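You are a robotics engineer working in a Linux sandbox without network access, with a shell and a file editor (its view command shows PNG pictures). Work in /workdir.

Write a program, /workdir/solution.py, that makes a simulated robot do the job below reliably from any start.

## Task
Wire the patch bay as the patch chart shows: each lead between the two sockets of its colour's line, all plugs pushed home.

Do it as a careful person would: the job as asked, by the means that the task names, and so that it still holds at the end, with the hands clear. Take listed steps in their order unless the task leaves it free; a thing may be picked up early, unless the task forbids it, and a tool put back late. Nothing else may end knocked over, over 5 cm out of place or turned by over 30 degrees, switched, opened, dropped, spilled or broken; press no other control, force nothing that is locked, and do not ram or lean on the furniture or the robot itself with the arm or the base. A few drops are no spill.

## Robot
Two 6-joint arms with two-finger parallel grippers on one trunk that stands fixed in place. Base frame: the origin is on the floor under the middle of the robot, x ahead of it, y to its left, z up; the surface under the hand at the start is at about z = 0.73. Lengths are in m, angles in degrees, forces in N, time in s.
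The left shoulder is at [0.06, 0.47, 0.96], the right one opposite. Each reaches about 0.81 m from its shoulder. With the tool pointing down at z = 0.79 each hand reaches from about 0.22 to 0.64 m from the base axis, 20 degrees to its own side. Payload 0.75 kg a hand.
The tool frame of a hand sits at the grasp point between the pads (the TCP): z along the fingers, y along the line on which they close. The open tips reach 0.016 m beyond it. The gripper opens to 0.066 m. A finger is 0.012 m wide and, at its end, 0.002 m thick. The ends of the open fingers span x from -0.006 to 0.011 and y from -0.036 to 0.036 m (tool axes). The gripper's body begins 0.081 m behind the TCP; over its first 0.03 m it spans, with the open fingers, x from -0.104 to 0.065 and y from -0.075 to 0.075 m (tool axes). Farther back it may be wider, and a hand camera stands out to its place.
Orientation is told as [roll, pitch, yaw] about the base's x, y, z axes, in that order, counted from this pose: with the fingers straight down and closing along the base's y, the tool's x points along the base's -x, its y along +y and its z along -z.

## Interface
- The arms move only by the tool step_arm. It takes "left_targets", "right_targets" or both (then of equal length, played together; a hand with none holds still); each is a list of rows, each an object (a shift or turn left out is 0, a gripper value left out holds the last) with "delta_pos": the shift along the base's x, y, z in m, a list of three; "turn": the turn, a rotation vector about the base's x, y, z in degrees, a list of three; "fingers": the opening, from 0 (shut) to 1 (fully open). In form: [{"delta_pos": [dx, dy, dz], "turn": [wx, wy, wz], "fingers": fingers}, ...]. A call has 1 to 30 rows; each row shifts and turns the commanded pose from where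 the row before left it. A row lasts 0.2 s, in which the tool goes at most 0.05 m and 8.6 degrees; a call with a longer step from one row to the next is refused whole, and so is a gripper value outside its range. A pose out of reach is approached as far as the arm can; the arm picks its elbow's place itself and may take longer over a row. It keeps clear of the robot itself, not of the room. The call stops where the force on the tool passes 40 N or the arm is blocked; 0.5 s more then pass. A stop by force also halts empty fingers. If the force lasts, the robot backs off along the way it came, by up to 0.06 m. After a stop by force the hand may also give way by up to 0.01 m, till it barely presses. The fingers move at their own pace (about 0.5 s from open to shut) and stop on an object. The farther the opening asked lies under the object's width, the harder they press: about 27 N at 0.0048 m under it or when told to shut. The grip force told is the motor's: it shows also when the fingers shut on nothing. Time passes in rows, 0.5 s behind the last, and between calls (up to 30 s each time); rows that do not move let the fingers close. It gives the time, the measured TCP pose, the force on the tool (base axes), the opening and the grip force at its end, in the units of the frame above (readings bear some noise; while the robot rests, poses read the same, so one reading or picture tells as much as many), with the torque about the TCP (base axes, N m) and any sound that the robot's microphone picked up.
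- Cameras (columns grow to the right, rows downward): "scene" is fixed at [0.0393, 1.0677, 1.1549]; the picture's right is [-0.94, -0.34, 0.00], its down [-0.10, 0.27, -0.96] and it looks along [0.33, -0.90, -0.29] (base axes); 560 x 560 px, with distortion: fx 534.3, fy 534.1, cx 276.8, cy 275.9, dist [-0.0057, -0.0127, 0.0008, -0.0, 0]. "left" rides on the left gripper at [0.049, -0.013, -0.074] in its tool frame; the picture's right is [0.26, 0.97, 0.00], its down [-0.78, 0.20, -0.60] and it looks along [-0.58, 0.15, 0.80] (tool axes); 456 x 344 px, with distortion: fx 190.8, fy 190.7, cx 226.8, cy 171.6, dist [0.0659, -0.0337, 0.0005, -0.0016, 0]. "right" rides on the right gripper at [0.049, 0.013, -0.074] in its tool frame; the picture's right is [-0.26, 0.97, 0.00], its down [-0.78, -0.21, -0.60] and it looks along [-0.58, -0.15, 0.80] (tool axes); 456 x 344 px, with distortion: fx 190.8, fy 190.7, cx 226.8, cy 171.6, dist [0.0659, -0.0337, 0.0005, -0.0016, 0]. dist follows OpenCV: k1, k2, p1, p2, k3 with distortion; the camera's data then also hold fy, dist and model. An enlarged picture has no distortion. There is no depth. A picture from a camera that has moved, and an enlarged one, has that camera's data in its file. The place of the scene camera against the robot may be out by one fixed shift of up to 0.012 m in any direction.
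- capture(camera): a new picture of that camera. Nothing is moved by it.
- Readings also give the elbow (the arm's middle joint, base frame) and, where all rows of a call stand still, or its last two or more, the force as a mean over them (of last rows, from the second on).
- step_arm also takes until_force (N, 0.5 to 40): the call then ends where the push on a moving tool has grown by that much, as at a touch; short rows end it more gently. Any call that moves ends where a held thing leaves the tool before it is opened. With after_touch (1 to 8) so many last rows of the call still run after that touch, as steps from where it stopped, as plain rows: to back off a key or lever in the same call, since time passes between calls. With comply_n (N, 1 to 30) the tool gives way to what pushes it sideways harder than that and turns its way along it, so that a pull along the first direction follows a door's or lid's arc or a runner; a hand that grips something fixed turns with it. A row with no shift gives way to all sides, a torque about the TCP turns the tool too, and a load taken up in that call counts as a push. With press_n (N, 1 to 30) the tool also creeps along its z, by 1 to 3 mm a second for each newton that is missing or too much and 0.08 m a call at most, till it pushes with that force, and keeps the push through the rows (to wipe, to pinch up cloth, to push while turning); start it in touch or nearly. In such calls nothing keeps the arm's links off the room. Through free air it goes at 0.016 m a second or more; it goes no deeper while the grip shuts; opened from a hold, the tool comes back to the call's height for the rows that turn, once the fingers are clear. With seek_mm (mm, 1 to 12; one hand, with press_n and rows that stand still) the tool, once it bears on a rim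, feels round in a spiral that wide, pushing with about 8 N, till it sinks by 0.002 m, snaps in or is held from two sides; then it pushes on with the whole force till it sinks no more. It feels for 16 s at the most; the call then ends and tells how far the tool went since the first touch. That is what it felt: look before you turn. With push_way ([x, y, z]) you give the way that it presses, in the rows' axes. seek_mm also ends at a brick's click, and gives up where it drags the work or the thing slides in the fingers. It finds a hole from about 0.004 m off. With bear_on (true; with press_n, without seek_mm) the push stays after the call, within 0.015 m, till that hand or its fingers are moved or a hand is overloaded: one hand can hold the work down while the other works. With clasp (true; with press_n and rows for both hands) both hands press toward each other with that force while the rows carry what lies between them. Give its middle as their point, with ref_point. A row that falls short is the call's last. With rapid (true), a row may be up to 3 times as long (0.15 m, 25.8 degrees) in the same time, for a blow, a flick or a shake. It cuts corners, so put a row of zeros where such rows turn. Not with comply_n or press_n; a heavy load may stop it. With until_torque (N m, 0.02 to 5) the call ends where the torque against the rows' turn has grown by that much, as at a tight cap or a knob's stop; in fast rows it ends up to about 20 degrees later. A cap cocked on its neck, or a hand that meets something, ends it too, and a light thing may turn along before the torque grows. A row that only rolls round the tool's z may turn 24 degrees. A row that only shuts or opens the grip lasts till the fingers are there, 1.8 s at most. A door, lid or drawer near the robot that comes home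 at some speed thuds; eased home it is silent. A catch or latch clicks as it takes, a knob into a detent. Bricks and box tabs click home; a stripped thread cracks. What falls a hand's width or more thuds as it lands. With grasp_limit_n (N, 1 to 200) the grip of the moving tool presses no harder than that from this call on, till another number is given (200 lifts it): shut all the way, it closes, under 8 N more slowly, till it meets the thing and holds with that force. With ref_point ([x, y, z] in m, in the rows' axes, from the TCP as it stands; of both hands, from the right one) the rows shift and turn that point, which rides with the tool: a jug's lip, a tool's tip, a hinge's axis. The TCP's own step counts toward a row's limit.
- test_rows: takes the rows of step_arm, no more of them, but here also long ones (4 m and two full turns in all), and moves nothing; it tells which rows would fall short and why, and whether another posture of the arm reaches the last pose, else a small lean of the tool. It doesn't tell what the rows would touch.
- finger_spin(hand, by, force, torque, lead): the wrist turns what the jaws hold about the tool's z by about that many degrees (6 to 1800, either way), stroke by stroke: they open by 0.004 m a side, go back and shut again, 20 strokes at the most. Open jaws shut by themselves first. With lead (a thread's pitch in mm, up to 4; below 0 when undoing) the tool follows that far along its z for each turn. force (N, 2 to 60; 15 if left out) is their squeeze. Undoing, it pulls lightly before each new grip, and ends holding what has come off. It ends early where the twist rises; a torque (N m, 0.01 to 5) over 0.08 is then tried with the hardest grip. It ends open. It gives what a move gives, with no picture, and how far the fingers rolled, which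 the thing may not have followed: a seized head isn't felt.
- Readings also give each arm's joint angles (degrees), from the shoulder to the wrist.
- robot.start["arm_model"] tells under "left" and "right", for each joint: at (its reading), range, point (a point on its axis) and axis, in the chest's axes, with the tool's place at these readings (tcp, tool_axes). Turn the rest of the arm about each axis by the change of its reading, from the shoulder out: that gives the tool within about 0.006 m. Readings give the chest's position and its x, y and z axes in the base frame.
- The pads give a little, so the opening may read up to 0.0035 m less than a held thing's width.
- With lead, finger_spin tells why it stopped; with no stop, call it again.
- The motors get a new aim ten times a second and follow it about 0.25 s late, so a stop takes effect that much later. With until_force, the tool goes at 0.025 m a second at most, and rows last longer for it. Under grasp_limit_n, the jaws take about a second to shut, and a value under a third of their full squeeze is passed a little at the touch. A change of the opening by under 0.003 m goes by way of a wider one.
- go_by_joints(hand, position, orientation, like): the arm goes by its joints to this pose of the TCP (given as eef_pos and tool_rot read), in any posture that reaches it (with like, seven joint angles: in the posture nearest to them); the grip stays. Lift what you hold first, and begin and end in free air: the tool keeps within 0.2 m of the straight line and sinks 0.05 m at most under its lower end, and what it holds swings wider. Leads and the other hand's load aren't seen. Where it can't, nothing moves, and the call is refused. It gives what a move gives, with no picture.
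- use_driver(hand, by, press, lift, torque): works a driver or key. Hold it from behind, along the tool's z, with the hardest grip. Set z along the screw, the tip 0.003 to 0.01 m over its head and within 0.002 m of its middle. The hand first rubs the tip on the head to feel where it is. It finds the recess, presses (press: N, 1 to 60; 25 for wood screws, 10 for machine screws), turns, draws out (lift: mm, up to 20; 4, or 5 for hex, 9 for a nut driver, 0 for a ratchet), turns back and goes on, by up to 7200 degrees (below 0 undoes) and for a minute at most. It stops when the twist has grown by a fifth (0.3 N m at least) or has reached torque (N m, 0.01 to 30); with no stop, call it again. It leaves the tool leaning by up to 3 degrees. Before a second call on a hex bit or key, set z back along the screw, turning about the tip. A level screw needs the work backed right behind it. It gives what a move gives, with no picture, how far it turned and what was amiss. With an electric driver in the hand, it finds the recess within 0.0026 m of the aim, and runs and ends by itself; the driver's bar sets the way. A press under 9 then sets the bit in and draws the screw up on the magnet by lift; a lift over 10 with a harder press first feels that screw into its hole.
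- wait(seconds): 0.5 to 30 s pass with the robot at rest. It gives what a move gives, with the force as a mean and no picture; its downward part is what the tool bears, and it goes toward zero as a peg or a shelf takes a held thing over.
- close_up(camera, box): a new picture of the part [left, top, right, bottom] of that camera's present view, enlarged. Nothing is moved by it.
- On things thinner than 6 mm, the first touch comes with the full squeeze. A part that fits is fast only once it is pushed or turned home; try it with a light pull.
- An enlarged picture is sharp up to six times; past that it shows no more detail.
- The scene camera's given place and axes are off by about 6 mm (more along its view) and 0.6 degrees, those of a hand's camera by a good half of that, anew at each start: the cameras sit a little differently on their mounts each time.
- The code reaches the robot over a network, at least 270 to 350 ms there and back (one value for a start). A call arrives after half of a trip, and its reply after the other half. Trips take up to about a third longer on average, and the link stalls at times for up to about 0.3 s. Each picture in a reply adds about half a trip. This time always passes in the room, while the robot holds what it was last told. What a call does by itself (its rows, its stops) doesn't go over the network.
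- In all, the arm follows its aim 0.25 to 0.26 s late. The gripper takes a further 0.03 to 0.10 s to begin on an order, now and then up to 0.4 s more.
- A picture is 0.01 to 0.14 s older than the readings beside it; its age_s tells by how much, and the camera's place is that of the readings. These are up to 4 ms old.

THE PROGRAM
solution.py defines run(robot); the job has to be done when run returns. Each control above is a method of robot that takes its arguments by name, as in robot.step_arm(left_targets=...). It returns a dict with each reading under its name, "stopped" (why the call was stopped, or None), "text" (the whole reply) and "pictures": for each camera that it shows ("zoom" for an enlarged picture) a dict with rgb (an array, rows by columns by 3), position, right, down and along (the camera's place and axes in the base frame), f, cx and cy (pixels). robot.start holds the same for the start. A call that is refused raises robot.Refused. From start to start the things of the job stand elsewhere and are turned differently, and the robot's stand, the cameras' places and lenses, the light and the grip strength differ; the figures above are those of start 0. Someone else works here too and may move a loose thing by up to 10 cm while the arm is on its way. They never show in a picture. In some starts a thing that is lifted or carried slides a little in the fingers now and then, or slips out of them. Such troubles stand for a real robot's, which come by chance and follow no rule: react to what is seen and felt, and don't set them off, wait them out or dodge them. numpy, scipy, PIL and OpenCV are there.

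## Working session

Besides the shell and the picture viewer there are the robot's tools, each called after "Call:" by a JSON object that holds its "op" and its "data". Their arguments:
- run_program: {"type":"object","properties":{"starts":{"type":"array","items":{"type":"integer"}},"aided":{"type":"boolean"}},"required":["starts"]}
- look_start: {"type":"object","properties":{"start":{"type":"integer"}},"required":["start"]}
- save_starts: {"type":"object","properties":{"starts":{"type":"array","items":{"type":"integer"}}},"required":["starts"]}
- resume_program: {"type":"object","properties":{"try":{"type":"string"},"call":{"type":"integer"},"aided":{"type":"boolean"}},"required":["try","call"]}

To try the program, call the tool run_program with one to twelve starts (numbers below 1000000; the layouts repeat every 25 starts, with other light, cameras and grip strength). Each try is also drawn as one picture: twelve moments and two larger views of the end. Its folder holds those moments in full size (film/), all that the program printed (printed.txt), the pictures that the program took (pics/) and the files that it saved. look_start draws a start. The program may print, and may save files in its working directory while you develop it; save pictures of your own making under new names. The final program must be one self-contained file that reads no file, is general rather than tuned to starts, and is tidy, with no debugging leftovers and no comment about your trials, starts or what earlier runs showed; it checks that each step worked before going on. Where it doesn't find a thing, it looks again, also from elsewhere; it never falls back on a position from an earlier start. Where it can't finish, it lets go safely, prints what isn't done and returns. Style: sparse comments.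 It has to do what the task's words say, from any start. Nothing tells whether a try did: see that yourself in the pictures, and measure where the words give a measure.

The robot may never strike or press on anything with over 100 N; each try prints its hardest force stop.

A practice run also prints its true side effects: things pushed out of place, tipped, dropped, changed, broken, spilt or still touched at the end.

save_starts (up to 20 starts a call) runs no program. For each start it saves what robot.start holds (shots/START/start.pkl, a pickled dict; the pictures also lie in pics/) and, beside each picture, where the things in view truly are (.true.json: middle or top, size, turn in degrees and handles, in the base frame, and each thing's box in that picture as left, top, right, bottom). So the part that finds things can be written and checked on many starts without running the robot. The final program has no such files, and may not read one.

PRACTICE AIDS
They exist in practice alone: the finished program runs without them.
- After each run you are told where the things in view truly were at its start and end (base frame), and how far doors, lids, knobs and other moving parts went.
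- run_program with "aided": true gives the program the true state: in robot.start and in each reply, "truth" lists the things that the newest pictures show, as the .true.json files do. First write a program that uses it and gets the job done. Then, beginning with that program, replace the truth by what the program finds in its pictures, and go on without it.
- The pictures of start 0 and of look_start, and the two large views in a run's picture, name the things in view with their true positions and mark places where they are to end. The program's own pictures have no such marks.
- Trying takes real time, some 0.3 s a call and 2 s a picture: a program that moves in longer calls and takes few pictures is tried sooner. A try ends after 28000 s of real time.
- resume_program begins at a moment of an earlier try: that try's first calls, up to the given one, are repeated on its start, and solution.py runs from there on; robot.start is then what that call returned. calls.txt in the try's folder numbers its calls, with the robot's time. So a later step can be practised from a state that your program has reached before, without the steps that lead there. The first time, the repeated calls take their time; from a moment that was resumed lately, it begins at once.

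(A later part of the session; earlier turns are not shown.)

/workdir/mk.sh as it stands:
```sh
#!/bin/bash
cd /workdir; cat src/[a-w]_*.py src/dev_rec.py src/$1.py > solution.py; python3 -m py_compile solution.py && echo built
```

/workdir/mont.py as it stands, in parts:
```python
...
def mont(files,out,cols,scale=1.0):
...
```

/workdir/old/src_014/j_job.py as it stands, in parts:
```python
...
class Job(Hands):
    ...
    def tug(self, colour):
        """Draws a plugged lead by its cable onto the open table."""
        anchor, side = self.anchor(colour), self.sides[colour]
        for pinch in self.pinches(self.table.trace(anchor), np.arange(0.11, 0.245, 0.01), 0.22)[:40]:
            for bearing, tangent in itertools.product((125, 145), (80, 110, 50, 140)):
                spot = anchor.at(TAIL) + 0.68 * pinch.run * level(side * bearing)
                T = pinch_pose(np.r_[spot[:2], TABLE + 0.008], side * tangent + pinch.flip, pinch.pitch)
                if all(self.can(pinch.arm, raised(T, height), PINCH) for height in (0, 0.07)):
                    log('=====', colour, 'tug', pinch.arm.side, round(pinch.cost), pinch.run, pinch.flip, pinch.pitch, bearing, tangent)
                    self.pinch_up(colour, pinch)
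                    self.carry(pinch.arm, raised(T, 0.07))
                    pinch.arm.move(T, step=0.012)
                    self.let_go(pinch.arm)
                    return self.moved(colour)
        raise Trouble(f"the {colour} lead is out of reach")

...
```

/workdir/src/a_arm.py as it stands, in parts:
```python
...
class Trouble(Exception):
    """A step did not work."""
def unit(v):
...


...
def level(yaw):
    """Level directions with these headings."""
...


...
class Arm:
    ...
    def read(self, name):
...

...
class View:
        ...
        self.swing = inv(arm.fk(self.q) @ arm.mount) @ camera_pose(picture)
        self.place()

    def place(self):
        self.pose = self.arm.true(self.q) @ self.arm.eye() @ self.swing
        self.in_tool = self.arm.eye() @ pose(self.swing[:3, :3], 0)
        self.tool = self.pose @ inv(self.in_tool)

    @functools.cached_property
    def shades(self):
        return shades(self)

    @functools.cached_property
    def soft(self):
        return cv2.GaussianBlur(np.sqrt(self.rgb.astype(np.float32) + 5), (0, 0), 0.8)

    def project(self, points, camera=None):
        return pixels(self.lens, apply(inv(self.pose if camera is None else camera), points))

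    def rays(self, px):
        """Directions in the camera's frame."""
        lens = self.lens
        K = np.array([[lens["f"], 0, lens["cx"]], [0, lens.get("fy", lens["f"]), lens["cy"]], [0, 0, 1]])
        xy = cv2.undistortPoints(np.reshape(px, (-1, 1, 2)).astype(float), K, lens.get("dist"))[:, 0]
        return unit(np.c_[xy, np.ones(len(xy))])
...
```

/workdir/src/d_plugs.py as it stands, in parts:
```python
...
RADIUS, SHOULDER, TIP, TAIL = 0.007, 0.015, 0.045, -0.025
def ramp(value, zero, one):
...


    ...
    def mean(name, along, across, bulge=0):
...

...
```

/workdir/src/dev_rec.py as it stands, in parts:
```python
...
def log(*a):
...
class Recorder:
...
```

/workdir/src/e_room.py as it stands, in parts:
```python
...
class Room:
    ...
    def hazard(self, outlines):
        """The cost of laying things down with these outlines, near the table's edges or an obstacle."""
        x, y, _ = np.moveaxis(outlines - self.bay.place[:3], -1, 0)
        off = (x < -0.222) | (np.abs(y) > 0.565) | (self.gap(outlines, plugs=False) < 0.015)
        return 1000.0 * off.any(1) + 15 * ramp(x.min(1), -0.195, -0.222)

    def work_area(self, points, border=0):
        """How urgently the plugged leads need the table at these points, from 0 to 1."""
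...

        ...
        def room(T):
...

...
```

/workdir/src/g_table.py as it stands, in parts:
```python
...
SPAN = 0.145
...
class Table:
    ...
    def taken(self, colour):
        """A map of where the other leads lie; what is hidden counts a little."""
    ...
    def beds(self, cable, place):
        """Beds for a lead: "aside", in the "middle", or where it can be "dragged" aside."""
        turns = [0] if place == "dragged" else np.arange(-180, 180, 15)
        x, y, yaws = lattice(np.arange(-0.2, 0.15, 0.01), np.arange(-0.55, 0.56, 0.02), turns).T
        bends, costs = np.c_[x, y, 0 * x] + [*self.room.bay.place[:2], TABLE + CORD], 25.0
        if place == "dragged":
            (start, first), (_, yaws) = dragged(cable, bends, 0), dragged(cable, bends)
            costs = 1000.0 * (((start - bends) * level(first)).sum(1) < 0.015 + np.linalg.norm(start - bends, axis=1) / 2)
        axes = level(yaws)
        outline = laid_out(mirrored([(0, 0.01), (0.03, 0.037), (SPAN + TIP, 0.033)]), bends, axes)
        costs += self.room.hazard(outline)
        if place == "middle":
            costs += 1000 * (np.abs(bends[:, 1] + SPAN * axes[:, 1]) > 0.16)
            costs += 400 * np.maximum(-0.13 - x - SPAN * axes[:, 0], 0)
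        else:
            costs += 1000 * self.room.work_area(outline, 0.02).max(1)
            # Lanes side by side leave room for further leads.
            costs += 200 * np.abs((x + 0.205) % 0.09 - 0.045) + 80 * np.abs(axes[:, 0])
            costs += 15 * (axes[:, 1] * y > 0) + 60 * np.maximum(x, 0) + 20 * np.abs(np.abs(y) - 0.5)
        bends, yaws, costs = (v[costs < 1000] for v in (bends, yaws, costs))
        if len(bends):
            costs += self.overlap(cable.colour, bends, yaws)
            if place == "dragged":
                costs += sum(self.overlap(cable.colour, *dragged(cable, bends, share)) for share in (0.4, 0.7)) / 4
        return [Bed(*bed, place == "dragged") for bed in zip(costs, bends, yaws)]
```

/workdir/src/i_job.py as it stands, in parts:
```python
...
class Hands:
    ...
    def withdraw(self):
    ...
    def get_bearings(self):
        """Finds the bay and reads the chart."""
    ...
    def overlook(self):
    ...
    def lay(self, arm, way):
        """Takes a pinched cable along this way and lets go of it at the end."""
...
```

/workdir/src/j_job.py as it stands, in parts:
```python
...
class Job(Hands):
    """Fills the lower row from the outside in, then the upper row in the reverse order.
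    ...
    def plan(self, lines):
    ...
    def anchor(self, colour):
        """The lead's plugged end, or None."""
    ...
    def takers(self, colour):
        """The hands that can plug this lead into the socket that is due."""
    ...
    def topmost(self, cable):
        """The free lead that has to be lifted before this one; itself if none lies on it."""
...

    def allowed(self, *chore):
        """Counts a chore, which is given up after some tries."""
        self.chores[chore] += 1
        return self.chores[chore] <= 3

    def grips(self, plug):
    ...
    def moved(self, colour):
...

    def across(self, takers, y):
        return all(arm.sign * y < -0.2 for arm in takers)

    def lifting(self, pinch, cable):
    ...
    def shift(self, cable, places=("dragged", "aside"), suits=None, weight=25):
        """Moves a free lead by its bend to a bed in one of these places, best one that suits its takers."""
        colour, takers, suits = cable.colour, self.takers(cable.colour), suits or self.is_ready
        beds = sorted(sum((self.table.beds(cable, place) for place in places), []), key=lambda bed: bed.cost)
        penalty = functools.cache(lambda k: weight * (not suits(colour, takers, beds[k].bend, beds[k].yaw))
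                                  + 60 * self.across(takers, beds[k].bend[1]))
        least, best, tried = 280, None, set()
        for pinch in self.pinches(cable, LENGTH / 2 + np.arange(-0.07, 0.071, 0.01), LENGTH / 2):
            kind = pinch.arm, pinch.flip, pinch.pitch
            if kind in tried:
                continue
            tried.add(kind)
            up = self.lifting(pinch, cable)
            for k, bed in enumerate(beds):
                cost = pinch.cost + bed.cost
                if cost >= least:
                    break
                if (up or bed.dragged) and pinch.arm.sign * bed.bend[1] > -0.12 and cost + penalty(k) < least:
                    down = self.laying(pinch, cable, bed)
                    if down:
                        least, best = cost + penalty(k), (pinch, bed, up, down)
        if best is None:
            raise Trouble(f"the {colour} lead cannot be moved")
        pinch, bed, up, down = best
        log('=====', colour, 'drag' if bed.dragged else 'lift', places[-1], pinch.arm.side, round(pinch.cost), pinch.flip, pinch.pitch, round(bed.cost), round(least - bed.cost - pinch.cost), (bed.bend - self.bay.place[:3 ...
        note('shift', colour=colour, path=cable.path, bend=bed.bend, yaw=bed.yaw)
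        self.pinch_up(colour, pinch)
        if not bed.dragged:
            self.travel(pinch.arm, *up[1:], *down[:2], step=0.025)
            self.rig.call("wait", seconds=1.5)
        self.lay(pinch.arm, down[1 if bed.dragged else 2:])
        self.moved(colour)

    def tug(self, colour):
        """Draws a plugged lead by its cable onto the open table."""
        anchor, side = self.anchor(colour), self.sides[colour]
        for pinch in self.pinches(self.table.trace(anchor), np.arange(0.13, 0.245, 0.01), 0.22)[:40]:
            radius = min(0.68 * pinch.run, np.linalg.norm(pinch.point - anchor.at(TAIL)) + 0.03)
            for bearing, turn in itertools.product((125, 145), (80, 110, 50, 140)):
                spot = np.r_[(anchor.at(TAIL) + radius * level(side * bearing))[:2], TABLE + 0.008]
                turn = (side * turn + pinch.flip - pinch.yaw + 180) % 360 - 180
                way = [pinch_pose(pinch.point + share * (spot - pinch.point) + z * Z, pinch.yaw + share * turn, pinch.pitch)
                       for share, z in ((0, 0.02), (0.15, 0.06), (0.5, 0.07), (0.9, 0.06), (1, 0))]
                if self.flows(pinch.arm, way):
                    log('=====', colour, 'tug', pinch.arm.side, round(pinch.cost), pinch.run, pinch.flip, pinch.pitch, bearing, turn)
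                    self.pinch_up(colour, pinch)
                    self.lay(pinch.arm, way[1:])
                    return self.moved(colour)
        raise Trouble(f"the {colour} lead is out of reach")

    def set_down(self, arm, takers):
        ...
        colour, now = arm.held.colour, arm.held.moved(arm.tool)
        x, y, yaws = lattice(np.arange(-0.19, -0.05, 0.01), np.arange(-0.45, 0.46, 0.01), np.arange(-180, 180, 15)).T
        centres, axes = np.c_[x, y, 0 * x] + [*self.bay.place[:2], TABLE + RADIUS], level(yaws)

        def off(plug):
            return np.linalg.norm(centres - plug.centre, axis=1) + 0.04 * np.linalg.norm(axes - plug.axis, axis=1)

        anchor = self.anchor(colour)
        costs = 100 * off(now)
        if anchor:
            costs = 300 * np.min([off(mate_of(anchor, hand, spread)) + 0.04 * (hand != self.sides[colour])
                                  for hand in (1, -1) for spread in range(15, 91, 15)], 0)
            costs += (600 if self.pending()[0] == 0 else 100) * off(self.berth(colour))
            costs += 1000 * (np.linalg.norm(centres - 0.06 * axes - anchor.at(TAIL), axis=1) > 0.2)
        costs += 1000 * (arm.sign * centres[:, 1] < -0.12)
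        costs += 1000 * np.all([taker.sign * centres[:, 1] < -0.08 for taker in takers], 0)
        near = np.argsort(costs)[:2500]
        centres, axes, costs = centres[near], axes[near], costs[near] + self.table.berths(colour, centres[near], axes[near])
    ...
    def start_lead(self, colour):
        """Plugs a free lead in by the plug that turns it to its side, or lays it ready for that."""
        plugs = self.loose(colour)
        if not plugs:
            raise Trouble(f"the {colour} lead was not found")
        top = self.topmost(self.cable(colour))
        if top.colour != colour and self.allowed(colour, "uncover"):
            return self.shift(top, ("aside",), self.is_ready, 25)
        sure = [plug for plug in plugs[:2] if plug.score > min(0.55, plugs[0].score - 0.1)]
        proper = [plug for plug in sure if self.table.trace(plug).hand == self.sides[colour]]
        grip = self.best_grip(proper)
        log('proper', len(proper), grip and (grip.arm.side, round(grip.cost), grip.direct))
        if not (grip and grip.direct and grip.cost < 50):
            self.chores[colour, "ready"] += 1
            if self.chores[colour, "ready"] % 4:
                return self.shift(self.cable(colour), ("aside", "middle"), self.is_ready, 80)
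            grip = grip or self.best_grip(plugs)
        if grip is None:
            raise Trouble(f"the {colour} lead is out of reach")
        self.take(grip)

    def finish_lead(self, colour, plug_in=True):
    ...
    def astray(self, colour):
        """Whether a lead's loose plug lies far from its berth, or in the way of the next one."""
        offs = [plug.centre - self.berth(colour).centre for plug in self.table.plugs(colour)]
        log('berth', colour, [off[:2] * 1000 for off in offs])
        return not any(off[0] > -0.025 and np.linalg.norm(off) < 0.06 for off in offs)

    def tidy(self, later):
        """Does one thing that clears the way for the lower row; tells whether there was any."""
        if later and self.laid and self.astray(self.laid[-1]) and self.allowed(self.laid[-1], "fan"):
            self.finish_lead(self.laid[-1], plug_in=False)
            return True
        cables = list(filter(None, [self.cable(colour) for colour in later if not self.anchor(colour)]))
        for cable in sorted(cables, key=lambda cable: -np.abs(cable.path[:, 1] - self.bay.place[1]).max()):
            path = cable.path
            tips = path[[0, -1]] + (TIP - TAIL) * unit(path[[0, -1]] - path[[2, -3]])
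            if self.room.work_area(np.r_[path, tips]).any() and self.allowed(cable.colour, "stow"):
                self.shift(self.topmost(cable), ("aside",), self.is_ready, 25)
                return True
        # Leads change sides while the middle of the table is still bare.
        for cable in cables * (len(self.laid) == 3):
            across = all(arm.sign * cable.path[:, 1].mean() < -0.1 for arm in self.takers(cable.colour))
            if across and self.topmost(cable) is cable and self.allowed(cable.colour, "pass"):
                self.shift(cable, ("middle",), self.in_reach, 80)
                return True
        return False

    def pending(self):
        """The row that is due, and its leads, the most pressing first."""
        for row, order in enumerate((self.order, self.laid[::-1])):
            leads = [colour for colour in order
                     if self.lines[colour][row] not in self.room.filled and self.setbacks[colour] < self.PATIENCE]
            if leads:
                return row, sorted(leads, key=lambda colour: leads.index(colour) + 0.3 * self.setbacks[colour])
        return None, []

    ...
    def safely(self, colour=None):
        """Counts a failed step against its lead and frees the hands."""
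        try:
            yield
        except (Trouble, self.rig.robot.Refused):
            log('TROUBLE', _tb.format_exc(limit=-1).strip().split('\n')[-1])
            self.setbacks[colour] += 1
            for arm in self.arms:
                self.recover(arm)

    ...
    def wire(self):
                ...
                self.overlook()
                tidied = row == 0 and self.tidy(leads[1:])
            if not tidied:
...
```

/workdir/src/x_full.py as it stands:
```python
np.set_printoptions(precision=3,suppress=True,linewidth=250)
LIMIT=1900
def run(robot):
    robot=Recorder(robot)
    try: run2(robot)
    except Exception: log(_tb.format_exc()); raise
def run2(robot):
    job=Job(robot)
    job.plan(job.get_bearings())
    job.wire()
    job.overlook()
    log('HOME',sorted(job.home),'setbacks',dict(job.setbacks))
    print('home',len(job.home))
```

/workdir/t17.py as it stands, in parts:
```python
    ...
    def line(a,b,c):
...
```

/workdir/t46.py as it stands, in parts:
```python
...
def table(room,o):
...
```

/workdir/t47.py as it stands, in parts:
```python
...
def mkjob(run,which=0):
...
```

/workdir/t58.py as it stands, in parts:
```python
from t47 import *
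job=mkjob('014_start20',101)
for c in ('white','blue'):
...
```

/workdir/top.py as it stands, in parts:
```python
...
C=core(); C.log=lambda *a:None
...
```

```bash
cd /workdir; python3 - <<'E'
def sub(path,old,new,n=1):
    s=open(path).read(); assert s.count(old)==1,(path,old[:60],s.count(old)); open(path,'w').write(s.replace(old,new))
I='src/i_job.py'; J='src/j_job.py'
sub(J,'''            for bearing, turn in itertools.product((125, 145), (80, 110, 50, 140)):''','''            for bearing, tangent in itertools.product((125, 145), (80, 110, 50, 140)):''')
sub(J,'''turn = (side * turn + pinch.flip''','''turn = (side * tangent + pinch.flip''')
sub(J,'''        """Moves a free lead by its bend to a bed in one of these places, best one that suits its takers."""''',
'''        """Moves a free lead by its bend to a bed, best one that suits its takers; tells whether there is a way."""''')
sub(J,'''            raise Trouble(f"the {colour} lead cannot be moved")
''','''            log('TROUBLE', colour, 'cannot be moved')
            return False
''')
sub(J,'''        self.lay(pinch.arm, down[1 if bed.dragged else 2:])
        self.moved(colour)
''','''        self.lay(pinch.arm, down[1 if bed.dragged else 2:])
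        self.moved(colour)
        return True
''')
sub(J,'''        costs = 100 * off(now)
''','''        costs = 100 * off(now) + 500 * np.maximum(SPAN * axes[:, 0] - x - 0.2, 0)
''')
sub(J,'''    def allowed(self, *chore):
        """Counts a chore, which is given up after some tries."""
        self.chores[chore] += 1
        return self.chores[chore] <= 3
''','''    def allowed(self, *chore, tries=3):
        """Counts a chore, which is given up after some tries."""
        self.chores[chore] += 1
        return self.chores[chore] <= tries
''')
sub(J,'''        top = self.topmost(self.cable(colour))
        if top.colour != colour and self.allowed(colour, "uncover"):
            return self.shift(top, ("aside",), self.is_ready, 25)
''','''        cable = self.cable(colour)
        top = cable and self.topmost(cable)
        if top is not cable and self.allowed(colour, "uncover") and self.shift(top):
            return
''')
sub(J,'''            if self.chores[colour, "ready"] % 4:
                return self.shift(self.cable(colour), ("aside", "middle"), self.is_ready, 80)
''','''            if cable and self.chores[colour, "ready"] % 4 and self.shift(cable, ("dragged", "aside", "middle"), weight=100):
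                return
''')
sub(J,'''off[0] > -0.025''','''off[0] > -0.02''')
s=open(J).read(); i=s.index('    def tidy(self'); j=s.index('    def pending(self')
s=s[:i]+'''    def in_the_way(self, cable):
        tips = cable.path[[0, -1]] + (TIP - TAIL) * unit(cable.path[[0, -1]] - cable.path[[2, -3]])
        return self.room.work_area(np.r_[cable.path, tips]).max()

    def stow(self, cable):
        top = self.topmost(cable)
        return top is not cable and self.shift(cable, ("dragged",)) or self.shift(top)

    def tidy(self, due, *later):
        """Does one thing that clears the way for the lower row; tells whether there was any."""
        stage = len(self.laid)
        self.room.spare_side = 0 if stage else -self.sides[due]
        if later and stage and self.astray(self.laid[-1]) and self.allowed(self.laid[-1], "fan"):
            self.finish_lead(self.laid[-1], plug_in=False)
            return True
        cables = list(filter(None, [self.cable(colour) for colour in (due, *later)]))
        for cable in sorted(cables, key=lambda cable: -np.abs(cable.path[:, 1] - self.bay.place[1]).max()):
            need = self.in_the_way(cable)
            wanted = not stage and self.allowed(cable.colour, "spread", tries=1) and need
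            urgent = need == 1 and cable.colour != due
            if (wanted or urgent and self.allowed(cable.colour, "stow", stage)) and self.stow(cable):
                return True
        # Leads change sides while the middle of the table is still bare.
        for cable in cables[::-1] * (stage == 2):
            stray = cable.colour != due and self.across(self.takers(cable.colour), cable.path[:, 1].mean())
            if stray and self.topmost(cable) is cable and self.allowed(cable.colour, "pass"):
                return self.shift(cable, ("middle",), self.in_reach, 100)
        return False

'''+s[j:]
open(J,'w').write(s)
sub(J,'''self.tidy(leads[1:])''','''self.tidy(*leads)''')
sub(J,'''        except (Trouble, self.rig.robot.Refused):
            log('TROUBLE', _tb.format_exc(limit=-1).strip().split('\\n')[-1])
''','''        except Exception:
            log('TROUBLE', _tb.format_exc(limit=-1).strip().split('\\n')[-1])
            if 'Trouble' not in _tb.format_exc().strip().split('\\n')[-1]: log(_tb.format_exc())  # dev
''')
E
cat > t60.py <<'E'
# offline: simulate the tidy stage's first choices and draw them
from t47 import *
ims=[]
for spec in sys.argv[1:]:
    run,call=spec.split(':'); job=mkjob('014_start'+run,int(call)); place=job.bay.place; cell=0.0016
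    im=top(job.o,place,cell); P=lambda p:(int((place[1]+0.6-p[1])/cell),int((place[0]+0.13-p[0])/cell))
    job.pinch_up=stop; job.laid=[c for c in job.order if job.anchor(c)]
    job.room.spare_side=0 if job.laid else 1
    print('##',spec,place[:2])
    C.log=lambda *a:print('     ',*a) if a[0] in('=====','TROUBLE') else None
    def note(tag,**k):
        cv2.arrowedLine(im,P(k['bend']),P(k['bend']+0.19*C.level(k['yaw'])),(255,255,0),1,cv2.LINE_AA,tipLength=0.05)
        cv2.line(im,P(k['bend']),P(k['path'][27]),(255,0,255),1,cv2.LINE_AA)
    C.note=note
    for c in job.order:
        if job.anchor(c): continue
        cable=job.cable(c); t=time.time()
        if cable is None: print('   no',c); continue
        if not job.in_the_way(cable): continue
        try: job.stow(cable)
        except Stop: pass
        print('         t',round(time.time()-t,1),end='')
    print()
    T=job.table.taken('none') if 0 else None
    cv2.putText(im,spec,(5,20),0,0.7,(0,255,255),2); ims.append(im)
mont(ims,'v/a.png',2,1.0)
E
python3 t60.py 0:0 1:0 2:0 9:0 10:0 13:0 14:0 16:0 2>&1 | cut -c1-150
```

```text
## 0:0 [0.455 0.068]
      ===== orange drag aside left 1 180 0 4 85 [-0.14  0.49] -90
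         t 6.3      ===== yellow lift aside right 0 0 0 28 85 [-0.16 -0.55] 90
         t 2.4      ===== blue drag aside right 0 180 0 39 85 [-0.11 -0.55] 88
         t 3.2      ===== red lift aside left 15 180 0 26 0 [-0.16  0.51] -90
         t 2.4      ===== white lift aside left 10 0 30 47 0 [-0.07  0.55] -105
         t 3.7      ===== green drag dragged left 0 180 0 25 0 [-0.03  0.55] -90
         t 2.8
Traceback (most recent call last):
  File "/workdir/t60.py", line 5, in <module>
    run,call=spec.split(':'); job=mkjob('014_start'+run,int(call)); place=job.bay.place; cell=0.0016
                                  ~~~~~^^^^^^^^^^^^^^^^^^^^^^^^^^^
  File "/workdir/t47.py", line 9, in mkjob
    job=C.Job(rig.robot); job.rig=rig; job.arms=rig.arms; job.bay=bay; job.room=C.Room(rig,bay); job.room.chart=N['chart']; job.plan(N['lines'])
                                                                                                                            ~~~~~~~~^^^^^^^^^^^^
  File "/workdir/src/j_job.py", line 29, in plan
    note('calibrated', errors=[a.errors for a in self.arms], place=self.bay.place, white=[a.white for a in self.arms], chart=self.room.chart, lines=se
    ~~~~^^^^^^^^^^^^^^^^^^^^^^^^^^^^^^^^^^^^^^^^^^^^^^^^^^^^^^^^^^^^^^^^^^^^^^^^^^^^^^^^^^^^^^^^^^^^^^^^^^^^^^^^^^^^^^^^^^^^^^^^^^^^^^^^^^^^^^^^^^^^^^
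  File "/workdir/t60.py", line 12, in note
    cv2.arrowedLine(im,P(k['bend']),P(k['bend']+0.19*C.level(k['yaw'])),(255,255,0),1,cv2.LINE_AA,tipLength=0.05)
                         ~^^^^^^^^
KeyError: 'bend'
```

```bash
cd /workdir; sed -i "s/    run,call=spec.split(':'); job/    C.note=lambda *a,**k:None\n    run,call=spec.split(':'); job/" t60.py; python3 t60.py 0:0 1:0 2:0 9:0 10:0 13:0 14:0 16:0 2>&1 | cut -c1-150 | grep -v "^ *t [0-9.]*$"
```

```text
## 0:0 [0.455 0.068]
      ===== orange drag aside left 1 180 0 4 85 [-0.14  0.49] -90
         t 7.6      ===== yellow lift aside right 0 0 0 28 85 [-0.16 -0.55] 90
         t 2.4      ===== blue drag aside right 0 180 0 39 85 [-0.11 -0.55] 88
         t 3.0      ===== red lift aside left 15 180 0 26 0 [-0.16  0.51] -90
         t 2.2      ===== white lift aside left 10 0 30 47 0 [-0.07  0.55] -105
         t 2.3      ===== green drag dragged left 0 180 0 25 0 [-0.03  0.55] -90
## 1:0 [ 0.486 -0.003]
      ===== orange drag dragged left 15 0 0 69 85 [-0.18  0.55] -72
         t 6.9      ===== yellow drag dragged right 6 0 0 79 85 [-0.16 -0.55] 91
         t 1.0      ===== blue lift aside right 16 0 0 44 85 [-0.16 -0.55] 90
         t 4.8      ===== purple lift aside right 1 180 0 44 0 [-0.16 -0.37] -90
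         t 5.1      ===== red drag dragged left 1 180 0 52 0 [-0.1   0.55] -79
         t 1.1      ===== white lift aside right 25 180 30 63 0 [-0.07 -0.37] -105
## 2:0 [ 0.492 -0.093]
      ===== orange lift aside left 17 0 0 84 25 [-0.07  0.29] 90
         t 6.2      ===== yellow drag aside right 1 0 0 23 85 [-0.16 -0.55] 97
         t 2.5      ===== blue lift aside right 5 0 15 26 85 [-0.07 -0.49] 90
         t 2.1      ===== red drag aside left 0 0 0 8 0 [-0.09  0.55] -91
         t 1.4      ===== white lift aside right 30 0 -15 26 0 [-0.07 -0.49] 90
         t 4.4      ===== green drag aside left 4 0 0 23 85 [-0.03  0.53] -83
## 9:0 [ 0.483 -0.048]
      ===== orange lift aside left 8 0 0 27 85 [-0.16  0.49] -90
         t 6.4      ===== yellow drag aside right 3 0 0 8 85 [-0.16 -0.55] 92
         t 2.5      ===== blue lift aside right 0 180 0 27 85 [-0.16 -0.55] 90
         t 3.5      ===== red drag aside left 0 180 0 15 0 [-0.07  0.55] -90
         t 2.7      ===== white lift aside right 13 180 -15 27 0 [-0.16 -0.55] 90
## 10:0 [0.438 0.009]
      ===== orange lift aside left 0 0 0 27 85 [-0.16  0.55] -90
         t 6.5      ===== yellow drag aside right 2 0 0 9 85 [-0.16 -0.55] 93
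         t 1.7      ===== blue lift aside right 0 180 0 34 85 [-0.17 -0.53] 90
         t 3.6      ===== red lift aside left 1 0 0 27 0 [-0.07  0.55] -90
         t 1.7      ===== white lift aside right 25 0 30 51 0 [-0.01 -0.31] -90
         t 3.1      ===== green lift aside left 8 0 15 34 0 [-0.01  0.55] -90
## 13:0 [0.488 0.005]
      ===== orange drag aside left 0 180 0 18 85 [-0.08  0.55] -92
         t 5.3      ===== yellow drag aside right 1 0 0 26 85 [-0.16 -0.55] 97
         t 1.8      ===== blue lift aside right 8 180 0 45 85 [-0.08 -0.33] -90
         t 3.9      ===== red drag dragged left 11 180 0 120 0 [-0.16  0.55] -74
         t 1.4      ===== white lift aside left 9 0 30 95 25 [-0.17  0.19] 90
## 14:0 [0.424 0.062]
      ===== orange drag aside left 0 180 0 3 85 [-0.16  0.49] -89
         t 5.3      ===== yellow drag aside right 11 180 -15 7 85 [-0.16 -0.53] 90
         t 2.1      ===== blue lift aside right 0 180 0 51 85 [-0.11 -0.37] -90
         t 3.9      ===== red drag aside left 0 0 0 8 0 [-0.07  0.55] -89
         t 1.9      ===== white lift aside left 0 180 0 47 0 [-0.09  0.37] 90
         t 2.5      ===== green lift aside left 9 180 0 47 0 [-0.09  0.37] 90
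## 16:0 [ 0.447 -0.036]
      ===== orange drag aside left 39 180 -15 51 85 [-0.07  0.55] -122
         t 4.6      ===== yellow lift aside right 6 180 -15 27 85 [-0.16 -0.55] 90
         t 2.3      ===== blue lift aside right 0 0 0 29 85 [-0.05 -0.49] 90
         t 2.1      ===== red drag aside left 0 0 0 6 0 [-0.08  0.55] -91
         t 1.6      ===== white drag dragged left 17 0 0 55 85 [-0.09  0.55] -86
         t 1.1      ===== green lift aside left 8 0 0 26 0 [-0.07  0.53] -90
```

View /workdir/v/a.png

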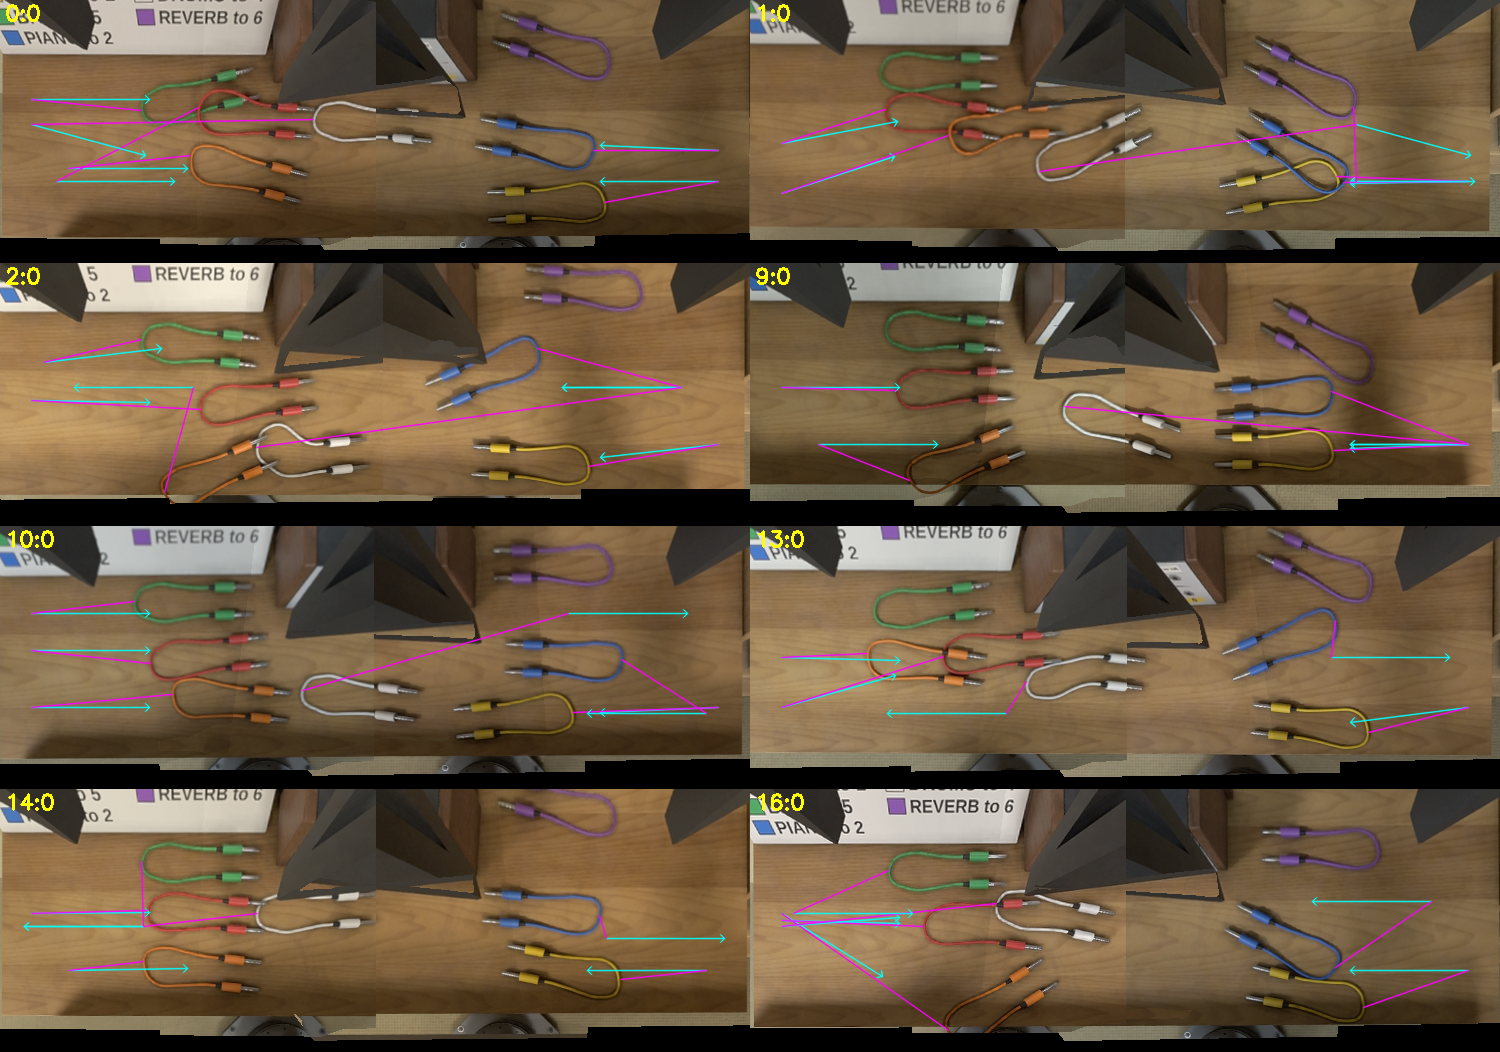

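```bash
cd /workdir; python3 - <<'E'
def sub(path,old,new,n=1):
    s=open(path).read(); assert s.count(old)==1,(path,old[:60],s.count(old)); open(path,'w').write(s.replace(old,new))
I='src/i_job.py'; J='src/j_job.py'
sub('src/g_table.py','200 * np.abs((x + 0.205) % 0.09 - 0.045)','300 * np.abs((x + 0.21) % 0.08 - 0.04)')
sub('src/e_room.py','ramp(x.min(1), -0.195, -0.222)','ramp(x.min(1), -0.203, -0.222)')
sub(J,'''    def across(self, takers, y):
        return all(arm.sign * y < -0.2 for arm in takers)
''','''    def across(self, takers, middle):
        """Whether a lead with its middle here lies on the far side from these hands."""
        return all(arm.sign * (middle[1] - self.bay.place[1]) < -0.18 for arm in takers)
''')
sub(J,'''        penalty = functools.cache(lambda k: weight * (not suits(colour, takers, beds[k].bend, beds[k].yaw))
                                  + 60 * self.across(takers, beds[k].bend[1]))
        least''','''
        @functools.cache
        def penalty(k):
            _, bend, yaw, _ = beds[k]
            if self.across(takers, bend + 0.09 * level(yaw)):
                return weight + 60
            return weight * (not suits(colour, takers, bend, yaw))

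        least''')
sub(J,'cable.path[:, 1].mean())','cable.path.mean(0))')
s=open(J).read()
s+='''
    def report(self):
        """Takes the hands clear and prints what is not done."""
        if self.bay.place is not None:
            with self.safely():
                self.withdraw()
        undone = [f"{colour} to socket {socket % 8 + 1} of the {('lower', 'upper')[socket // 8]} row"
                  for colour, sockets in self.lines.items() for socket in sockets if socket not in self.home]
        if undone or not self.lines:
            print("Not done:", "; ".join(undone) or "the bay or its chart could not be made out")


def run(robot):
    job = Job(robot)
    for _ in range(2):
        if not job.lines:
            with job.safely():
                job.plan(job.get_bearings())
    job.wire()
    job.report()
'''
open(J,'w').write(s)
open('src/x_full.py','w').write('''np.set_printoptions(precision=3,suppress=True,linewidth=250)
LIMIT=2600
_run=run; _report=Job.report
def _rep(job):
    with job.safely(): job.overlook()
    log('HOME',sorted(job.home),'setbacks',dict(job.setbacks))
    _report(job)
Job.report=_rep
def run(robot):
    try: _run(Recorder(robot))
    except Exception: log(_tb.format_exc()); raise
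''')
E
sed 's/LIMIT=2600/LIMIT=430/' src/x_full.py > src/x_short.py; ./mk.sh x_short
cat > memlog.sh <<'E'
#!/bin/bash
while true; do echo "$(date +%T) $(free -m | awk '/Mem/{print $3}') $(ps -eo rss,comm --sort=-rss | head -4 | tail -3 | awk '{printf "%d:%s ", $1/1024,$2}')"; sleep 30; done > /workdir/mem.log
E
chmod +x memlog.sh; nohup ./memlog.sh >/dev/null 2>&1 &
```

```text
built
```

Call:
{"op": "run_program", "data": {"starts": [1,16,9,13]}}

```text
start 1: the program ran to its end; ended at 446 s after 228 calls; force stops 0; side effects: none; picture: runs/015_start1/film.png
truly, at the start (base frame, m): red patch lead middle [0.439, 0.331, 0.733]; red patch plug middle [0.447, 0.23, 0.737], turned 172.0 degrees; red patch plug middle [0.404, 0.236, 0.737], turned 172.0 degrees; yellow patch lead middle [0.332, -0.284, 0.733]; yellow patch plug middle [0.29, -0.193, 0.737], turned 12.0 degrees; yellow patch plug middle [0.332, -0.182, 0.737], turned 12.0 degrees; green patch lead middle [0.505, 0.339, 0.733]; green patch plug middle [0.527, 0.24, 0.737], turned -180.0 degrees; green patch plug middle [0.483, 0.24, 0.737], turned -180.0 degrees; blue patch lead middle [0.358, -0.299, 0.735]; blue patch plug middle [0.392, -0.204, 0.737], turned -30.0 degrees; blue patch plug middle [0.425, -0.224, 0.737], turned -30.0 degrees; orange patch lead middle [0.412, 0.229, 0.735]; orange patch plug middle [0.451, 0.134, 0.737], turned -178.0 degrees; orange patch plug middle [0.407, 0.132, 0.737], turned -178.0 degrees; white patch lead middle [0.371, 0.09, 0.733]
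truly, at the end (base frame, m): red patch lead middle [0.403, 0.501, 0.733]; red patch plug middle [0.455, 0.41, 0.737], turned -164.0 degrees; red patch plug middle [0.393, 0.4, 0.737], turned -171.0 degrees; yellow patch lead middle [0.33, -0.456, 0.737]; yellow patch plug middle [0.316, -0.354, 0.737], turned -3.0 degrees; yellow patch plug middle [0.358, -0.361, 0.737], turned -3.0 degrees; green patch lead middle [0.506, 0.339, 0.733]; green patch plug middle [0.527, 0.24, 0.737], turned -180.0 degrees; green patch plug middle [0.483, 0.24, 0.737], turned -180.0 degrees; blue patch lead middle [0.404, -0.387, 0.733]; blue patch plug middle [0.401, -0.494, 0.737], turned 165.0 degrees; blue patch plug middle [0.314, -0.452, 0.737], turned 140.0 degrees; orange patch lead middle [0.383, -0.153, 0.742]; orange patch plug middle [0.493, -0.113, 0.766], turned -87.0 degrees; orange patch plug middle [0.456, -0.231, 0.737], turned -124.0 degrees; white patch lead middle [0.333, 0.439, 0.733]
Not done: red to socket 3 of the lower row; red to socket 1 of the upper row; orange to socket 5 of the upper row; yellow to socket 1 of the lower row; yellow to socket 2 of the upper row; green to socket 5 of the lower row; green to socket 3 of the upper row; blue to socket 2 of the lower row; blue to socket 4 of the upper row; purple to socket 6 of the lower row; purple to socket 8 of the upper row; white to socket 4 of the lower row; white to socket 6 of the upper row

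start 16: the program ran to its end; ended at 471 s after 243 calls; force stops 0; side effects: none; picture: runs/015_start16/film.png
truly, at the start (base frame, m): red patch lead middle [0.37, 0.234, 0.733]; red patch plug middle [0.401, 0.137, 0.737], turned -177.0 degrees; red patch plug middle [0.334, 0.133, 0.737], turned 172.0 degrees; yellow patch lead middle [0.246, -0.361, 0.733]; yellow patch plug middle [0.244, -0.259, 0.737], turned -11.0 degrees; yellow patch plug middle [0.291, -0.27, 0.737], turned -14.0 degrees; green patch lead middle [0.455, 0.289, 0.733]; green patch plug middle [0.477, 0.19, 0.737], turned 180.0 degrees; green patch plug middle [0.433, 0.19, 0.737], turned -180.0 degrees; blue patch lead middle [0.32, -0.32, 0.733]; blue patch plug middle [0.344, -0.222, 0.737], turned -27.0 degrees; blue patch plug middle [0.383, -0.242, 0.737], turned -26.0 degrees; orange patch lead middle [0.223, 0.2, 0.733]; orange patch plug middle [0.293, 0.128, 0.737], turned -148.0 degrees; orange patch plug middle [0.256, 0.104, 0.737], turned -148.0 degrees; white patch lead middle [0.391, 0.117, 0.733]
truly, at the end (base frame, m): red patch lead middle [0.295, 0.4, 0.735]; red patch plug middle [0.319, 0.3, 0.737], turned 180.0 degrees; red patch plug middle [0.26, 0.304, 0.737], turned 174.0 degrees; yellow patch lead middle [0.336, 0.101, 0.745]; yellow patch plug middle [0.41, 0.152, 0.737], turned -87.0 degrees; yellow patch plug middle [0.45, 0.08, 0.766], turned -89.0 degrees; green patch lead middle [0.356, 0.444, 0.733]; green patch plug middle [0.358, 0.334, 0.737], turned 168.0 degrees; green patch plug middle [0.284, 0.371, 0.737], turned 157.0 degrees; blue patch lead middle [0.399, -0.472, 0.733]; blue patch plug middle [0.37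, -0.376, 0.737], turned 2.0 degrees; blue patch plug middle [0.421, -0.37, 0.737], turned 0.0 degrees; orange patch lead middle [0.33, -0.16, 0.745]; orange patch plug middle [0.45, -0.15, 0.766], turned -90.0 degrees; orange patch plug middle [0.372, -0.26, 0.737], turned -137.0 degrees; white patch lead middle [0.428, 0.401, 0.733]
Not done: red to socket 3 of the lower row; red to socket 1 of the upper row; orange to socket 5 of the upper row; yellow to socket 2 of the upper row; green to socket 5 of the lower row; green to socket 3 of the upper row; blue to socket 2 of the lower row; blue to socket 4 of the upper row; purple to socket 6 of the lower row; purple to socket 8 of the upper row; white to socket 4 of the lower row; white to socket 6 of the upper row

start 9: the program ran to its end; ended at 460 s after 229 calls; force stops 0; side effects: none; picture: runs/015_start9/film.png
truly, at the start (base frame, m): red patch lead middle [0.41, 0.264, 0.733]; red patch plug middle [0.436, 0.166, 0.737], turned -178.0 degrees; red patch plug middle [0.392, 0.165, 0.737], turned -178.0 degrees; yellow patch lead middle [0.311, -0.323, 0.733]; yellow patch plug middle [0.287, -0.225, 0.737], turned 1.0 degrees; yellow patch plug middle [0.331, -0.224, 0.737], turned 1.0 degrees; green patch lead middle [0.501, 0.283, 0.733]; green patch plug middle [0.516, 0.183, 0.737], turned 176.0 degrees; green patch plug middle [0.472, 0.186, 0.737], turned 176.0 degrees; blue patch lead middle [0.395, -0.323, 0.733]; blue patch plug middle [0.364, -0.227, 0.737], turned 5.0 degrees; blue patch plug middle [0.408, -0.223, 0.737], turned 5.0 degrees; orange patch lead middle [0.281, 0.247, 0.733]; orange patch plug middle [0.336, 0.163, 0.737], turned -159.0 degrees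; orange patch plug middle [0.295, 0.147, 0.737], turned -159.0 degrees; white patch lead middle [0.365, -0.002, 0.733]
truly, at the end (base frame, m): red patch lead middle [0.395, 0.45, 0.733]; red patch plug middle [0.438, 0.355, 0.737], turned -171.0 degrees; red patch plug middle [0.373, 0.348, 0.737], turned -178.0 degrees; yellow patch lead middle [0.317, -0.525, 0.733]; yellow patch plug middle [0.301, -0.42, 0.737], turned -3.0 degrees; yellow patch plug middle [0.362, -0.434, 0.737], turned -11.0 degrees; green patch lead middle [0.501, 0.283, 0.733]; green patch plug middle [0.516, 0.183, 0.737], turned 176.0 degrees; green patch plug middle [0.472, 0.186, 0.737], turned 176.0 degrees; blue patch lead middle [0.475, -0.43, 0.737]; blue patch plug middle [0.497, -0.526, 0.737], turned 178.0 degrees; blue patch plug middle [0.447, -0.53, 0.737], turned 177.0 degrees; orange patch lead middle [0.354, -0.176, 0.743]; orange patch plug middle [0.475, -0.162, 0.766], turned -91.0 degrees; orange patch plug middle [0.392, -0.281, 0.737], turned -138.0 degrees; white patch lead middle [0.368, -0.485, 0.735]
Not done: red to socket 3 of the lower row; red to socket 1 of the upper row; orange to socket 5 of the upper row; yellow to socket 1 of the lower row; yellow to socket 2 of the upper row; green to socket 5 of the lower row; green to socket 3 of the upper row; blue to socket 2 of the lower row; blue to socket 4 of the upper row; purple to socket 6 of the lower row; purple to socket 8 of the upper row; white to socket 4 of the lower row; white to socket 6 of the upper row

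start 13: the program ran to its end; ended at 457 s after 233 calls; force stops 0; side effects: none; picture: runs/015_start13/film.png
truly, at the start (base frame, m): red patch lead middle [0.416, 0.243, 0.733]; red patch plug middle [0.445, 0.146, 0.737], turned -176.0 degrees; red patch plug middle [0.402, 0.143, 0.737], turned -176.0 degrees; yellow patch lead middle [0.3, -0.33, 0.733]; yellow patch plug middle [0.288, -0.23, 0.737], turned -6.0 degrees; yellow patch plug middle [0.331, -0.234, 0.737], turned -6.0 degrees; green patch lead middle [0.489, 0.353, 0.733]; green patch plug middle [0.521, 0.258, 0.737], turned -174.0 degrees; green patch plug middle [0.477, 0.253, 0.737], turned -174.0 degrees; blue patch lead middle [0.448, -0.281, 0.733]; blue patch plug middle [0.389, -0.199, 0.737], turned 23.0 degrees; blue patch plug middle [0.429, -0.181, 0.737], turned 23.0 degrees; orange patch lead middle [0.404, 0.365, 0.733]; orange patch plug middle [0.413, 0.264, 0.737], turned 172.0 degrees; orange patch plug middle [0.371, 0.27, 0.737], turned 173.0 degrees; white patch lead middle [0.378, 0.106, 0.733]
truly, at the end (base frame, m): red patch lead middle [0.417, 0.442, 0.733]; red patch plug middle [0.442, 0.337, 0.737], turned 180.0 degrees; red patch plug middle [0.363, 0.353, 0.737], turned 165.0 degrees; yellow patch lead middle [0.352, 0.047, 0.733]; yellow patch plug middle [0.417, -0.033, 0.737], turned -154.0 degrees; yellow patch plug middle [0.365, -0.053, 0.737], turned -157.0 degrees; green patch lead middle [0.489, 0.353, 0.733]; green patch plug middle [0.521, 0.258, 0.737], turned -174.0 degrees; green patch plug middle [0.477, 0.252, 0.737], turned -174.0 degrees; blue patch lead middle [0.417, -0.377, 0.733]; blue patch plug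 middle [0.459, -0.467, 0.737], turned -170.0 degrees; blue patch plug middle [0.413, -0.481, 0.737], turned -170.0 degrees; orange patch lead middle [0.377, -0.135, 0.744]; orange patch plug middle [0.491, -0.11, 0.766], turned -87.0 degrees; orange patch plug middle [0.439, -0.224, 0.737], turned -124.0 degrees; white patch lead middle [0.26, 0.46, 0.691]
Not done: red to socket 3 of the lower row; red to socket 1 of the upper row; orange to socket 5 of the upper row; yellow to socket 1 of the lower row; yellow to socket 2 of the upper row; green to socket 5 of the lower row; green to socket 3 of the upper row; blue to socket 2 of the lower row; blue to socket 4 of the upper row; purple to socket 6 of the lower row; purple to socket 8 of the upper row; white to socket 4 of the lower row; white to socket 6 of the upper row
```

```bash
cd /workdir; python3 sumlog.py 015 | cut -c1-200; grep -h "fused\|let go" runs/015_start1/log.txt runs/015_start13/log.txt | cut -c1-80 | head -40; sort -k2 -n mem.log | tail -2; python3 t42.py 015_start13:0-12
```

```text
## runs/015_start1
 (covered red by orange)
  52    75 red drag dragged L 0 0 0 43 0 [-0.1 0.55] -79 :
  68   105 orange lift aside L 16 180 0 28 85 [-0.16 0.49] -90 :
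  87   146 purple drag aside R 5 180 15 38 0 [ 0. -0.49] 89 :
 103   178 blue lift aside R 17 180 0 44 85 [-0.09 -0.33] -90 :
 122   223 yellow drag aside R 0 180 0 66 85 [-0.17 -0.51] 89 :
 138   252 white drag aside L 0 0 0 50 85 [-0.09 0.35] -95 :
 154   284 orange lift middle L 1 180 0 25 0 [-0.18 -0.05] 60 :
 176   339 orange 7 R 12 22 0 : pc snap seat[-15. 0.5] 0.96 0.81
 210   405 white lift aside L 0 0 0 28 85 [-0.16 0.49] -90 :
setbacks {'orange': 0}
## runs/015_start13
  52    73 orange drag aside L 0 0 0 15 85 [-0.09 0.55] -89 : (covered red by orange)
  68   102 red drag dragged L 16 180 0 125 0 [-0.08 0.49] -85 :
  84   130 yellow drag aside R 3 0 0 21 85 [-0.17 -0.51] 95 :
 101   160 blue lift aside R 9 180 0 50 85 [-0.08 -0.33] -90 :
 120   206 white drag aside L 0 0 0 50 85 [-0.09 0.33] -94 :
 136   239 orange lift middle L 0 0 0 25 0 [-0.16 -0.05] 75 :
 157   287 orange 7 R 11 30 0 : pc snap seat[-14. 0.] 0.96 0.81
 193   352 white lift aside L 0 180 0 40 85 [-0.18 0.49] -90 :
 211   390 yellow lift middle R 5 180 -15 61 0 [-0.16 0.09] -60 :
setbacks {'orange': 0}
## runs/015_start16
  50    73 yellow lift aside R 10 180 -15 29 85 [-0.16 -0.55] 90 :
  68   110 green lift aside L 9 180 0 26 0 [-0.09 0.53] -90 :
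  86   149 blue lift aside R 0 0 0 37 85 [-0.05 -0.49] 90 :
 104   187 red lift aside L 0 180 0 54 0 [-0.16 0.49] -90 : !orange cannot be moved
 122   224 white drag aside L 0 180 0 36 85 [-0.02 0.49] -97 : !orange cannot be moved
 138   254 orange 7 L 65 0 0 : SETDOWN
 156   289 orange 7 R 3 22 0 : pc snap seat[-14.5 0. ] 0.96 0.85
 189   351 yellow lift middle R 33 0 30 25 0 [-0.15 0.15] -75 :
 210   409 yellow 0 L -2 22 0 : pc snap seat[-15. 0.] 0.96 0.75
setbacks {'orange': 0, 'yellow': 0}
## runs/015_start9
  48    67 red drag aside L 0 0 0 20 0 [-0.09 0.55] -85 :
  64    96 orange lift aside L 9 0 0 29 85 [-0.16 0.49] -90 :
  82   135 yellow drag aside R 3 180 0 6 85 [-0.17 -0.53] 90 :
  99   167 blue lift aside R 4 180 15 70 85 [-0.01 -0.33] -90 :
 118   218 white lift aside R 13 180 -15 60 0 [-0.11 -0.49] 90 :
 139   268 orange lift middle L 3 180 0 25 0 [-0.18 -0.01] 60 :
 158   316 orange 7 R 9 22 0 : pc snap seat[-14. 0.] 0.96 0.83 (covered yellow by white)
 193   383 white lift aside R 7 180 0 51 0 [-0.11 -0.49] 90 : (covered yellow by white)
 211   420 white lift aside R 2 180 0 61 0 [-0.11 -0.49] 90 :
setbacks {'orange': 0}
[58 t=93.1] fused 0.004 4.3
[60 t=97.5] let go 0.004 4.1
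[75 t=125.7] fused 0.0041 3.6
[79 t=139.4] let go 0.0041 4.2
[93 t=166.6] fused 0.0038 6.1
[95 t=170.4] let go 0.0038 6.0
[109 t=197.6] fused 0.0039 4.1
[114 t=215.9] let go 0.004 4.5
[128 t=240.7] fused 0.0041 3.4
[130 t=245.1] let go 0.0041 4.0
[144 t=272.9] fused 0.0037 6.7
[146 t=277.3] let go 0.0038 6.2
[160 t=303.3] fused 0.0044 3.6
[166 t=322.9] let go 0.0044 3.9
[199 t=395.0] let go 0.0122 33.1
[216 t=423.2] fused 0.004 6.3
[220 t=436.7] let go 0.004 6.7
[58 t=90.6] fused 0.004 6.3
[60 t=94.3] let go 0.004 5.9
[74 t=119.2] fused 0.0042 6.1
[76 t=122.4] let go 0.0042 5.6
[91 t=148.3] fused 0.004 6.5
[93 t=152.0] let go 0.004 6.3
[107 t=181.2] fused 0.0039 5.5
[112 t=198.9] let go 0.0039 5.4
[126 t=225.0] fused 0.004 5.7
[128 t=229.3] let go 0.0042 5.8
[142 t=260.3] fused 0.0036 6.1
[148 t=278.2] let go 0.0036 5.9
[182 t=342.4] let go 0.0123 30.3
[199 t=368.6] fused 0.004 5.5
[203 t=382.3] let go 0.0038 5.5
[217 t=418.5] fused 0.0042 4.7
[223 t=440.8] let go 0.0042 5.3
02:53:31 928 196:python3.13 190:python3.13 187:python3.13 
02:54:01 928 196:python3.13 191:python3.13 190:python3.13 
```

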